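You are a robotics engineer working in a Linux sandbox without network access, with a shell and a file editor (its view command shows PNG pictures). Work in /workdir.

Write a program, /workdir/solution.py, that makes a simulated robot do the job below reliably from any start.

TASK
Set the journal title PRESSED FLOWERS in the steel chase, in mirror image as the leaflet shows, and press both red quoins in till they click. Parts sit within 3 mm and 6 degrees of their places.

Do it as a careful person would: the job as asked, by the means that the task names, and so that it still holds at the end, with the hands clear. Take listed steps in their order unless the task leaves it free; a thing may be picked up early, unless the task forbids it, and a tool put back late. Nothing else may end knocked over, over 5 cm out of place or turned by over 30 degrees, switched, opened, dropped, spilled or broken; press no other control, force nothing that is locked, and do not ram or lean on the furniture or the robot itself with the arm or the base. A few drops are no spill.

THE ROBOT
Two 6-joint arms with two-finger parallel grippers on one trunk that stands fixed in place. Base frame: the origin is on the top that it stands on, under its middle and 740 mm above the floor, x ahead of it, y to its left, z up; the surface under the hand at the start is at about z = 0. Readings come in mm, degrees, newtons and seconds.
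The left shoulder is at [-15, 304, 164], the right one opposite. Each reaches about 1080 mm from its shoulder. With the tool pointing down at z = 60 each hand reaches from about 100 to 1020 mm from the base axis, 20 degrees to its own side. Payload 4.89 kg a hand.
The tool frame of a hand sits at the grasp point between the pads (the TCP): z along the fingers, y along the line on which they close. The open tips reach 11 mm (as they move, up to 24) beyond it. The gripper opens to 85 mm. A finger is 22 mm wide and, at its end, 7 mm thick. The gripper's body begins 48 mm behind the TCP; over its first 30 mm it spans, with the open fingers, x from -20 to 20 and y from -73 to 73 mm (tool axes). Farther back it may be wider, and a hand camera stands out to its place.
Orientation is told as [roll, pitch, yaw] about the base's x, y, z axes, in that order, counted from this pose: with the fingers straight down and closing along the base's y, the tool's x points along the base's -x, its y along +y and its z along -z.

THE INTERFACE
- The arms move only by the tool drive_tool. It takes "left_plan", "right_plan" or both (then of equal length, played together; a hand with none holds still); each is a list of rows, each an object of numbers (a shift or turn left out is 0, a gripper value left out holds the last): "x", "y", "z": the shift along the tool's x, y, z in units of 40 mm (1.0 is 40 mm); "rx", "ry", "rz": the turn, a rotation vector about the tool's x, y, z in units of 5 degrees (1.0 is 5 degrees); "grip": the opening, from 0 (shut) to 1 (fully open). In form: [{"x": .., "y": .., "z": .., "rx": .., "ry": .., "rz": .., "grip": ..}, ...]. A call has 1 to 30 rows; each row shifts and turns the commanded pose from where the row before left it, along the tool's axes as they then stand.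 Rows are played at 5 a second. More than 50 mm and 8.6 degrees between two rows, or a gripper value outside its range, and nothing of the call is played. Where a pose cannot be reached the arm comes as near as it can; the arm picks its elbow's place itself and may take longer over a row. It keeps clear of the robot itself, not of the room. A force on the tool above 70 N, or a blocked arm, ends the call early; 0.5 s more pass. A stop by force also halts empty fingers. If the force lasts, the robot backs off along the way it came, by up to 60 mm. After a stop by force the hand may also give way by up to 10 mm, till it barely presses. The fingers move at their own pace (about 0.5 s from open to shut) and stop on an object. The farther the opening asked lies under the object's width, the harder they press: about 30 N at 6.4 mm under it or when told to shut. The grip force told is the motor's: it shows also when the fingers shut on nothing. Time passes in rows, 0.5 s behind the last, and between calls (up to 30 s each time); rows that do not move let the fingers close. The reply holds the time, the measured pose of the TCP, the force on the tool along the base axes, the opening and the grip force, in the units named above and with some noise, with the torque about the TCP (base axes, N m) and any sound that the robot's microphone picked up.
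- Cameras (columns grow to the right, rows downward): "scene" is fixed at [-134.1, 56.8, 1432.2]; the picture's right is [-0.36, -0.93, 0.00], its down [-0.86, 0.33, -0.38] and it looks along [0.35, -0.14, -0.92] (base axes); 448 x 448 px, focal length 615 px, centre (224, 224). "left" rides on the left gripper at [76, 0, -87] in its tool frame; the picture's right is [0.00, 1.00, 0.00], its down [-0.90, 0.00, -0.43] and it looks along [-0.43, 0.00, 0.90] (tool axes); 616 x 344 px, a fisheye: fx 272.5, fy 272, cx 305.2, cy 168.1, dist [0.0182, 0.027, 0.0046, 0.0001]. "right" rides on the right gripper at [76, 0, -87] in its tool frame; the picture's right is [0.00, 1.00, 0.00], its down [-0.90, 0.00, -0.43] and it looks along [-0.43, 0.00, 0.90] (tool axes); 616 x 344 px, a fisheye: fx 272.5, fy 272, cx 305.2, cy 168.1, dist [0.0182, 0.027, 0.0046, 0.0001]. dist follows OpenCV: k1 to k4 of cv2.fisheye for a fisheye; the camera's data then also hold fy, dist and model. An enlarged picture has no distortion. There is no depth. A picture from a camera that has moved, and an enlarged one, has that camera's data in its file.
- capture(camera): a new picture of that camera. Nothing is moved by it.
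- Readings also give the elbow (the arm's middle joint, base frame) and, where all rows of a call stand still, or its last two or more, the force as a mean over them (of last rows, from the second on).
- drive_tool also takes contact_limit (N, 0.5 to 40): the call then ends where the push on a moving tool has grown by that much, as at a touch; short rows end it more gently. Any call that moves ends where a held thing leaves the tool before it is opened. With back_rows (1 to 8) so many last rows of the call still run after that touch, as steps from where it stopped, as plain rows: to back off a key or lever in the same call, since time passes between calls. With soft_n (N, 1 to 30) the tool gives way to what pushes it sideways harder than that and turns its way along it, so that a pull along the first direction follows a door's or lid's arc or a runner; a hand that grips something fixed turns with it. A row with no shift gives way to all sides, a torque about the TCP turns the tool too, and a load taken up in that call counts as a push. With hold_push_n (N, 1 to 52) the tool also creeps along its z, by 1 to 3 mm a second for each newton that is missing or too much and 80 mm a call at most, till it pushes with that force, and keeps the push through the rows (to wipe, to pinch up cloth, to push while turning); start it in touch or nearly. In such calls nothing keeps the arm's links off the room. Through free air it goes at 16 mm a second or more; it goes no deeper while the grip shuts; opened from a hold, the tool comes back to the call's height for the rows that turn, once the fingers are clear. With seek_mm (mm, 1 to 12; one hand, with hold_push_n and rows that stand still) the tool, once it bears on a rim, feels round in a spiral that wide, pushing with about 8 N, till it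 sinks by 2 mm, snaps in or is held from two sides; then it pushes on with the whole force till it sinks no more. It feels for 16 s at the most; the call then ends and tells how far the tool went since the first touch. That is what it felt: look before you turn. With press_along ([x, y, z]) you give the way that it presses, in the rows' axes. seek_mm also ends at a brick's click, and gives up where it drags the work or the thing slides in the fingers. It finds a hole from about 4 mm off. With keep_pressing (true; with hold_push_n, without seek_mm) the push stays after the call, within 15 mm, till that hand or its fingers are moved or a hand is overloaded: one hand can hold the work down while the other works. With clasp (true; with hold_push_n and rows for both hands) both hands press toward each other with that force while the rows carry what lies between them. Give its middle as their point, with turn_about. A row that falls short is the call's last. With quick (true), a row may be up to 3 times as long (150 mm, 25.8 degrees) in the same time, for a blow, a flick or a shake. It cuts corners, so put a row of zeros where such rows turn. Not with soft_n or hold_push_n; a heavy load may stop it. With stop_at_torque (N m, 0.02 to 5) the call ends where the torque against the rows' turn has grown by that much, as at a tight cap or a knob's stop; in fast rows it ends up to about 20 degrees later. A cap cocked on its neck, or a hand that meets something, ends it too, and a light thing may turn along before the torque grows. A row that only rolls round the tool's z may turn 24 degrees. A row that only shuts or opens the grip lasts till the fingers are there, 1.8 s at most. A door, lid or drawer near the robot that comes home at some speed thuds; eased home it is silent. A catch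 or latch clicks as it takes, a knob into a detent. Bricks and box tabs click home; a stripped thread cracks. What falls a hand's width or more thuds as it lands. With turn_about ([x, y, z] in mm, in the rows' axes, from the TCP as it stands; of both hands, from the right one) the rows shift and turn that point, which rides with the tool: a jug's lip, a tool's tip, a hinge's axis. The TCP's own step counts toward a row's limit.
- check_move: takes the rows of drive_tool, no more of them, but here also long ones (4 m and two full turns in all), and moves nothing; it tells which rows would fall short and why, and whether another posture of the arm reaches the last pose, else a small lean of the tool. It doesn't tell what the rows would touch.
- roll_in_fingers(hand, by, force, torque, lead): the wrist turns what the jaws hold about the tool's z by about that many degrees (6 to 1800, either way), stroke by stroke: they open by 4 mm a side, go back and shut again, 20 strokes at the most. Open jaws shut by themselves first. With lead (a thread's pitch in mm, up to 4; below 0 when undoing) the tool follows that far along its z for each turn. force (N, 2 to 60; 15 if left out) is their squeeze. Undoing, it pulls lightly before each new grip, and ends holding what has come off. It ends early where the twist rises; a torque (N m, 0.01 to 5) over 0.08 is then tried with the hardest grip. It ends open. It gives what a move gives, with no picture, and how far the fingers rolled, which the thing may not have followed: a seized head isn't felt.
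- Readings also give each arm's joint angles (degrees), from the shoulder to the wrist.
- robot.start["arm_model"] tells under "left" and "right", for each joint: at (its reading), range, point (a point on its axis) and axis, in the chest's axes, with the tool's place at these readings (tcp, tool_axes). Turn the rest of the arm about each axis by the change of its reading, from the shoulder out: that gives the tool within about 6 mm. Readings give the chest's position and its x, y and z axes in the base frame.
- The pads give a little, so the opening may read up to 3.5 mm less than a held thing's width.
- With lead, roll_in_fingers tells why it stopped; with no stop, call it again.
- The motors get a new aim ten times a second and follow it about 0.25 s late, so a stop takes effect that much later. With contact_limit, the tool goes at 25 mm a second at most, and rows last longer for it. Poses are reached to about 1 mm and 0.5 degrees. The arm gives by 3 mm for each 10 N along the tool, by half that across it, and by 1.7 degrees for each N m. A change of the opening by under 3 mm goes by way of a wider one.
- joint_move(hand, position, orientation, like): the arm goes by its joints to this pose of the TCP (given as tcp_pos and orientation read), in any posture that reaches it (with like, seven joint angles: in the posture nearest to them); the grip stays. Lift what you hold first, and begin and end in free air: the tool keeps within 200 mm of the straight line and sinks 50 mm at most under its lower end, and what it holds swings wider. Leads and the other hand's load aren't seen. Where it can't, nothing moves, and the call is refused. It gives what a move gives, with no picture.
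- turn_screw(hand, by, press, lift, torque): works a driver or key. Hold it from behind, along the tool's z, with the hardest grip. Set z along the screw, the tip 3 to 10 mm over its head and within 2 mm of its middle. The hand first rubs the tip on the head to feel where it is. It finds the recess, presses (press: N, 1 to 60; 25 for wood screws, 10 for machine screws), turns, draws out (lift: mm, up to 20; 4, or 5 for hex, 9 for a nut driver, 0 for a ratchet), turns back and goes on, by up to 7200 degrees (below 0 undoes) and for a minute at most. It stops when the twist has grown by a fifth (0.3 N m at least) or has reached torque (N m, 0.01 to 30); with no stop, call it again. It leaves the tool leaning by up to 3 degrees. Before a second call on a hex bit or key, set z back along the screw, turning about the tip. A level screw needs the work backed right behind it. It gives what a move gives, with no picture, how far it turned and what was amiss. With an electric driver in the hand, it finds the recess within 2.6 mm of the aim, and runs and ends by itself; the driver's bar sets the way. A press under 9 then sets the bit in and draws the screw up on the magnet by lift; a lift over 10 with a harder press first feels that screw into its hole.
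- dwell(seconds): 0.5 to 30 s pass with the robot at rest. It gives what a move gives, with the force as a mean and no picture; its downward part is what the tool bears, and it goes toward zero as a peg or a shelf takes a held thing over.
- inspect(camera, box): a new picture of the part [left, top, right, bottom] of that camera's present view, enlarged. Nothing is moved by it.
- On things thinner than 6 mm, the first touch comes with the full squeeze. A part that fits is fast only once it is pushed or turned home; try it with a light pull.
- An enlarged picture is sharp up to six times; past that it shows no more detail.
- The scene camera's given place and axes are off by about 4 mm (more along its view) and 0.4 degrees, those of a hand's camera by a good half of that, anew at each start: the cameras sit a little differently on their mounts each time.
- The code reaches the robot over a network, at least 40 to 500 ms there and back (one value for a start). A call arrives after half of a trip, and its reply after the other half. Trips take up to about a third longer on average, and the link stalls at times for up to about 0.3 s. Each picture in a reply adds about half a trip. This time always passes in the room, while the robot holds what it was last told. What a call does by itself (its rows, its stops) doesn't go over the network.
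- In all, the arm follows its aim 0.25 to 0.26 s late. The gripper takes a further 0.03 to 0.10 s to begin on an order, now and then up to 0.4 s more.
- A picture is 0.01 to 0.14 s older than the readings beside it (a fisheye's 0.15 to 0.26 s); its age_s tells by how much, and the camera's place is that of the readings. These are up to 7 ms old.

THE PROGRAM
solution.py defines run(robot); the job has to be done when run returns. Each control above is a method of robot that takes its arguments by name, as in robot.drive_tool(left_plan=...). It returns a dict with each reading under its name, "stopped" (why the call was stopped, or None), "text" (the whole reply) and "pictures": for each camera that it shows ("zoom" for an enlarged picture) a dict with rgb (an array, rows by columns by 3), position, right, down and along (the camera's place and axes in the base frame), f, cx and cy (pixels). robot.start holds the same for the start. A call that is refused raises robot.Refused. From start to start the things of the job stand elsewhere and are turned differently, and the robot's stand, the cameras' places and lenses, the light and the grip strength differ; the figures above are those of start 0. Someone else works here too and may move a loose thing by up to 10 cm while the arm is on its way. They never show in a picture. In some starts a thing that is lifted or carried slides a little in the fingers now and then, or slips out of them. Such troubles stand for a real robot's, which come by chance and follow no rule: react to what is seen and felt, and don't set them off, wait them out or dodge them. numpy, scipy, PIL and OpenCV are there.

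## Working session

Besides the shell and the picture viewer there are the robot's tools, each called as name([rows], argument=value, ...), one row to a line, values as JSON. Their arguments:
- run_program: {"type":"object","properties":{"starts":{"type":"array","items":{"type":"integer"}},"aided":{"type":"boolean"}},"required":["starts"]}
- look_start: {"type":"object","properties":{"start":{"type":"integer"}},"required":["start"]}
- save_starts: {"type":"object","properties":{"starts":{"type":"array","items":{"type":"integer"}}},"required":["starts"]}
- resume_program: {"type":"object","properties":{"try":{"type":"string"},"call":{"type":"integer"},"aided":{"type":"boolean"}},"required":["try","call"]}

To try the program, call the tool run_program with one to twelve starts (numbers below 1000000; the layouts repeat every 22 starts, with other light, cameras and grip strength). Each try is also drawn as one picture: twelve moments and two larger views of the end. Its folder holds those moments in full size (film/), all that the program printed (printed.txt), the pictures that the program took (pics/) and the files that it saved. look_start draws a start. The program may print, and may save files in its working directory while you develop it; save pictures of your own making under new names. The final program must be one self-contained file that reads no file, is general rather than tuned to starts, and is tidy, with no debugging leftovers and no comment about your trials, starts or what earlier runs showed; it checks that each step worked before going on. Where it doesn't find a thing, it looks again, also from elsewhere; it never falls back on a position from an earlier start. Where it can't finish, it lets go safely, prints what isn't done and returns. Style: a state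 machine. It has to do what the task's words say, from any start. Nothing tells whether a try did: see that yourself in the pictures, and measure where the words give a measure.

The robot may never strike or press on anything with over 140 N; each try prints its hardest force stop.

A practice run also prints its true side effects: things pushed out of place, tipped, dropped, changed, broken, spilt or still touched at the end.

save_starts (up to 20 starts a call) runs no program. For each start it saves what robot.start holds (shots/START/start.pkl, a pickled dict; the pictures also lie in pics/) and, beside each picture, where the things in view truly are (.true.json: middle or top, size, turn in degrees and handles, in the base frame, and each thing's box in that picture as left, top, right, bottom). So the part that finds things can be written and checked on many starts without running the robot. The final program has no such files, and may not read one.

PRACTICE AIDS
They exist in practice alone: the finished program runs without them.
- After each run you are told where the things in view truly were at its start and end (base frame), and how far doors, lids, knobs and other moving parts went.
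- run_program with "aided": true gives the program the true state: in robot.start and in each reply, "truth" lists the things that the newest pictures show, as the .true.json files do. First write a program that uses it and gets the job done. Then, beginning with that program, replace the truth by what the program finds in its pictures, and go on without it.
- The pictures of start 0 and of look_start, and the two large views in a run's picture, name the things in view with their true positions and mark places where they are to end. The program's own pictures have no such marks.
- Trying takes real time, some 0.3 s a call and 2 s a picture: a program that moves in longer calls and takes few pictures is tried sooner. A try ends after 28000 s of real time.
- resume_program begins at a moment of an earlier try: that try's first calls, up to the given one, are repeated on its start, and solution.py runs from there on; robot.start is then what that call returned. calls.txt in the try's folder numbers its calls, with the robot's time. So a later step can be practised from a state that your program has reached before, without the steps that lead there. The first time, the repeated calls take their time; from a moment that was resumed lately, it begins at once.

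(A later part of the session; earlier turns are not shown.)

View /workdir/dev/v.png

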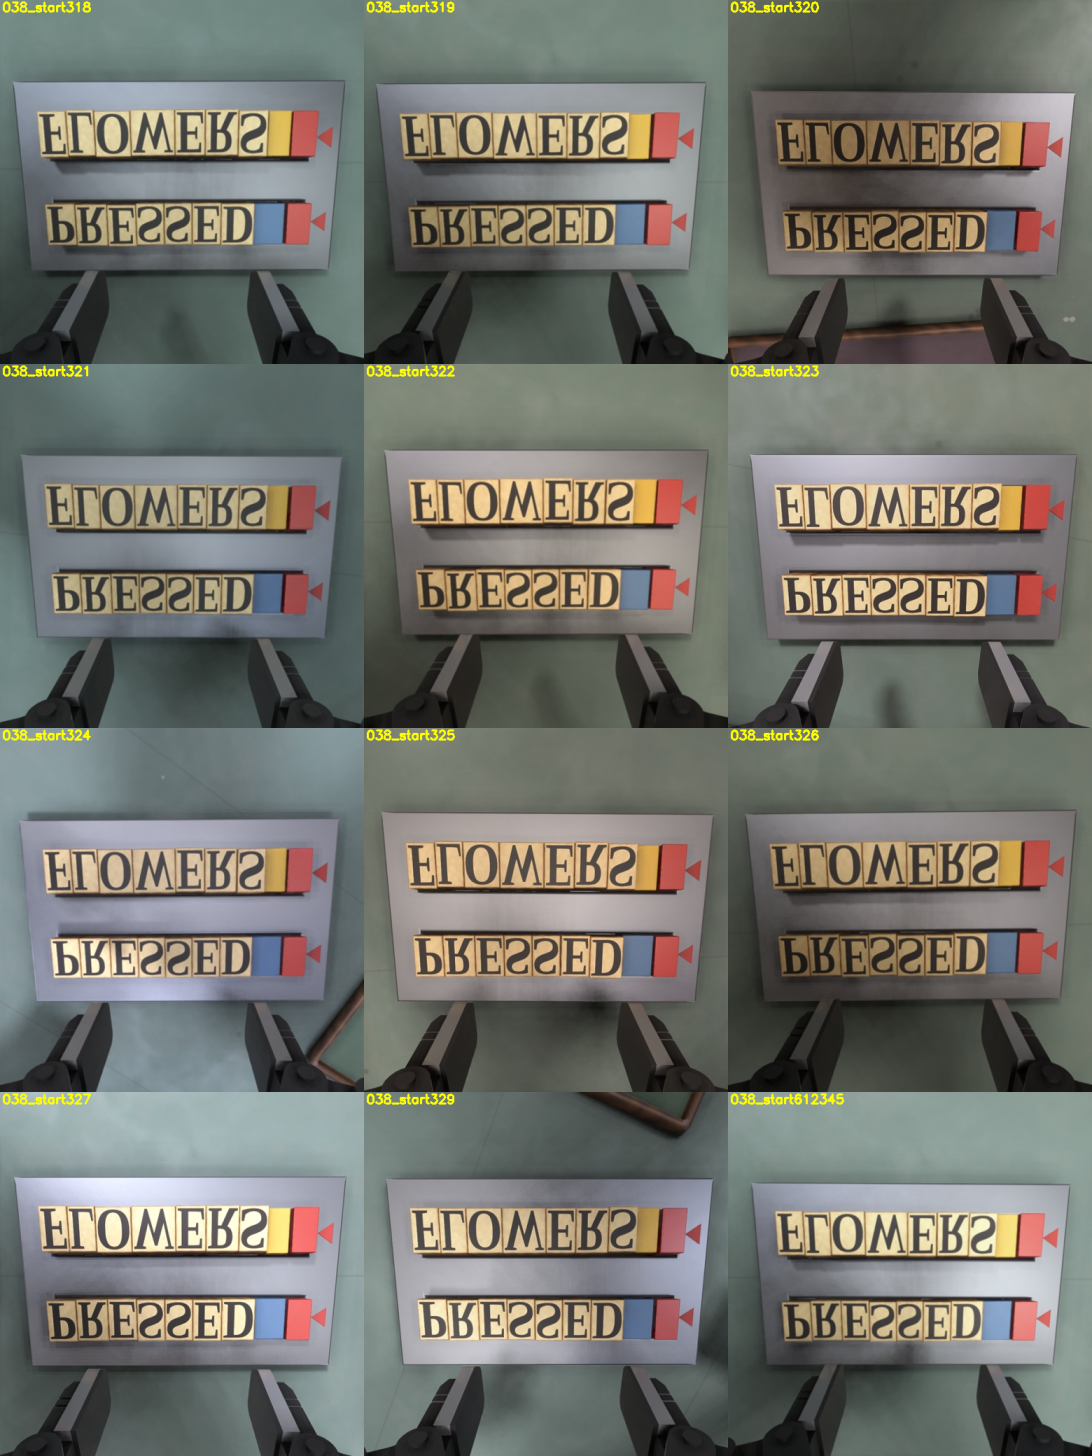

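View /workdir/dev/v2.png

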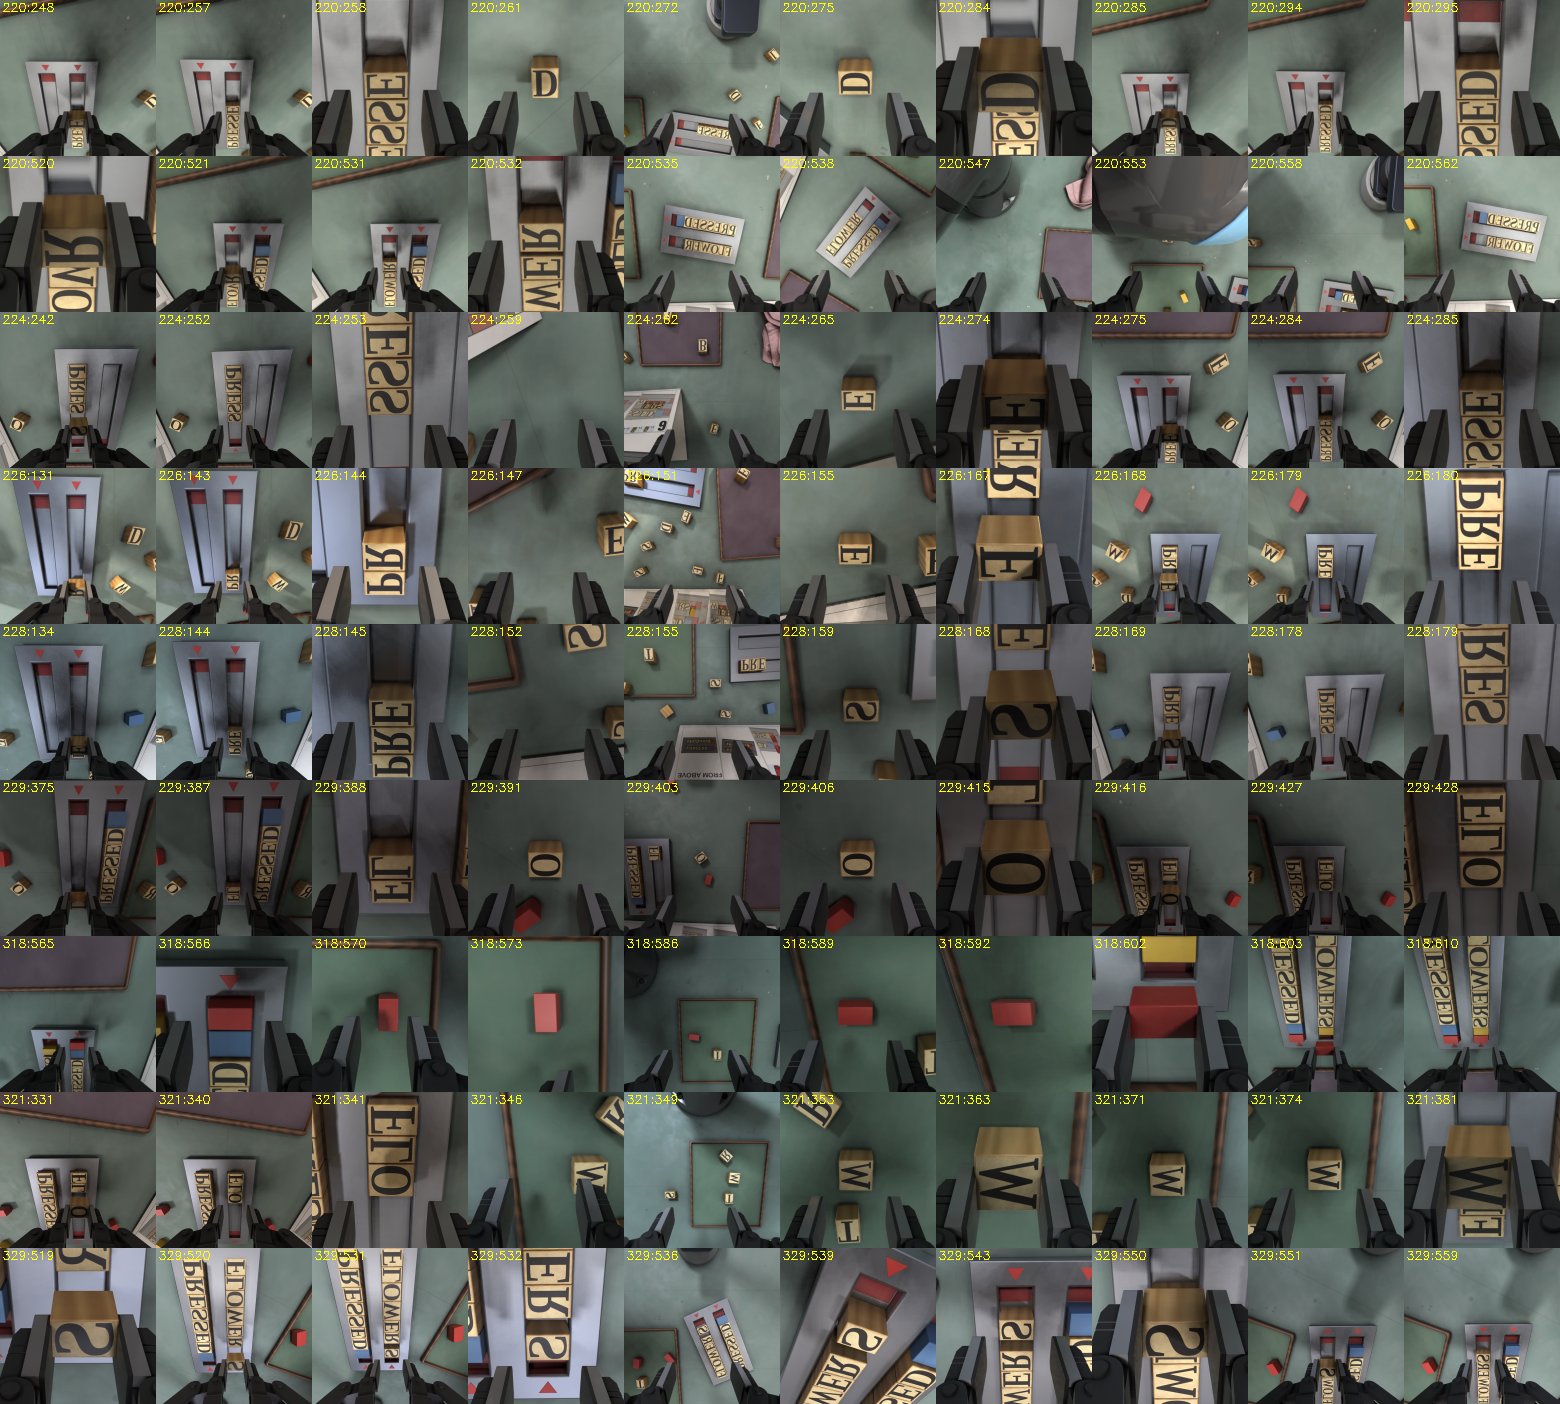

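```bash
cd /workdir && cmp solution.py runs/038_start318/solution.py && cmp solution.py runs/037_start220/solution.py && echo same; python3 dev/lint.py; grep -n -i "print(\|open(\|pickle\|truth\|debug\|trial\|todo\|imwrite\|start [0-9]" solution.py; grep -n "#" solution.py | grep -v "# ---" | cut -c1-150
```

```text
same
unused []
undefined set()
1816 lines
1008:    def reopen(self, index):
1791:                bench.reopen(index)
1798:        print("Not done: not seen in place:" if self.amiss else "Done.", ", ".join(SLOTS[i][0] for i in self.amiss))
1811:        print(f"Not done ({reason}). Still to be set:", ", ".join(SLOTS[i][0] for i in self.bench.empty))
18:# The robot.
23:CAMERA_AXES = np.array([[0.0, -0.902, -0.431], [1.0, 0.0, 0.0], [0.0, -0.431, 0.902]])   # in the tool frame
29:# The job. A part's frame lies at its middle: x along the row, y up the letter, z out of its face.
30:# The chase's frame lies on the table: x toward the closed end of its two pockets.
33:BLOCKS = {"thin block": 15.8, "block": 18.2, "wide block": 24}      # letters whose faces haven't been read
40:BARS = (0.0, 46.7, -46.7)                         # the middles of the chase's long bars
42:QUOIN_TAPER, QUOIN_FOOT = 6.5, (3.7, 0, 0)        # how high its foot is bevelled, and by how much
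43:EDGE_LOSS, EDGE_LOSS_HELD = 0.13, 0.33            # how far inside its size a part's silhouette shows
47:# Weights of log red, green and blue by which each thing stands out from what is round it by about 1.
50:# The same for the tops of the plain parts against wood and steel.
54:# The faces of the type, seen from above, in tenths of a mm: the outline of the ink, then its holes.
91:# A tool pose is (x, y, z, roll, pitch, yaw); its yaw is not wrapped, so it also tells the wrist's turn.
219:        self.mount = Frame(np.eye(3), np.zeros(3))      # the true camera in the frame of the given one
220:        self.table = None                               # the table's colour in this arm's camera
222:        self.clicked = False                            # whether a quoin has clicked home, and not popped out since
224:        self.stance = self.pose                         # where it waits while the other arm works
539:        if kind == "chase":     # where a side shows, its upper and lower edge can't be told apart
546:        # The plain colours tell best where a blurred edge lies; their logs tell it from a shadow.
568:# How far a thing may be off, as shifts (mm) and turns (radians), if it lies flat and if it leans on something.
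698:        if "spacer" in kind and frame.axes[2, 2] < 0:       # it is the same either way up
701:        self.close = scale > 3.2        # seen from near enough to be grasped
702:        self.sides_seen = None          # from how many sides it was examined, if it was
836:    for swing in (0.2,) if kind in GLYPHS else (0, 0.2):        # a plain part shows a small swing poorly
851:    if part.kind == "quoin":        # the floor of its slot is red too
987:        self.empty = list(range(len(SLOTS)))        # the slots that are still to be filled
1138:RISE = 42.0             # how high parts are lifted
1139:TIPS_ABOVE_FOOT = 12.5  # so that the tips stay above the chase when the part is down in it
1140:PADS_BEHIND = 2.5       # so that the pads stay off the part that was set before
1141:BAR_OPENING = 38.0      # to go over a bar of the chase
1142:PLAY = 3.0              # how far short of its place a letter or spacer goes down
1181:    # Toward its camera's side the hand can lean by 45 degrees at most, both before the turn and after it.
1313:# Where the left hand goes to look over its half of the table, and the places that are searched for a missing part.
1337:        self.arm = self.arms[0]         # the arm at work; the other one waits
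1340:        self.leeway = 45                # how far the chase may still be drawn from its place
1341:        self.disturbed = False          # whether the set rows may have been pushed since they were last seen
1342:        self.amiss, self.repairs = [], 3    # the slots that then looked wrong, and how often that may yet be mended
1586:        if arrived and not plan.part.askew:     # a leaning part stays as it was examined, since few sides show it well
1686:        self.bench.retire_spots(placed, 30)     # so that a part doesn't go to and fro between two awkward spots
```

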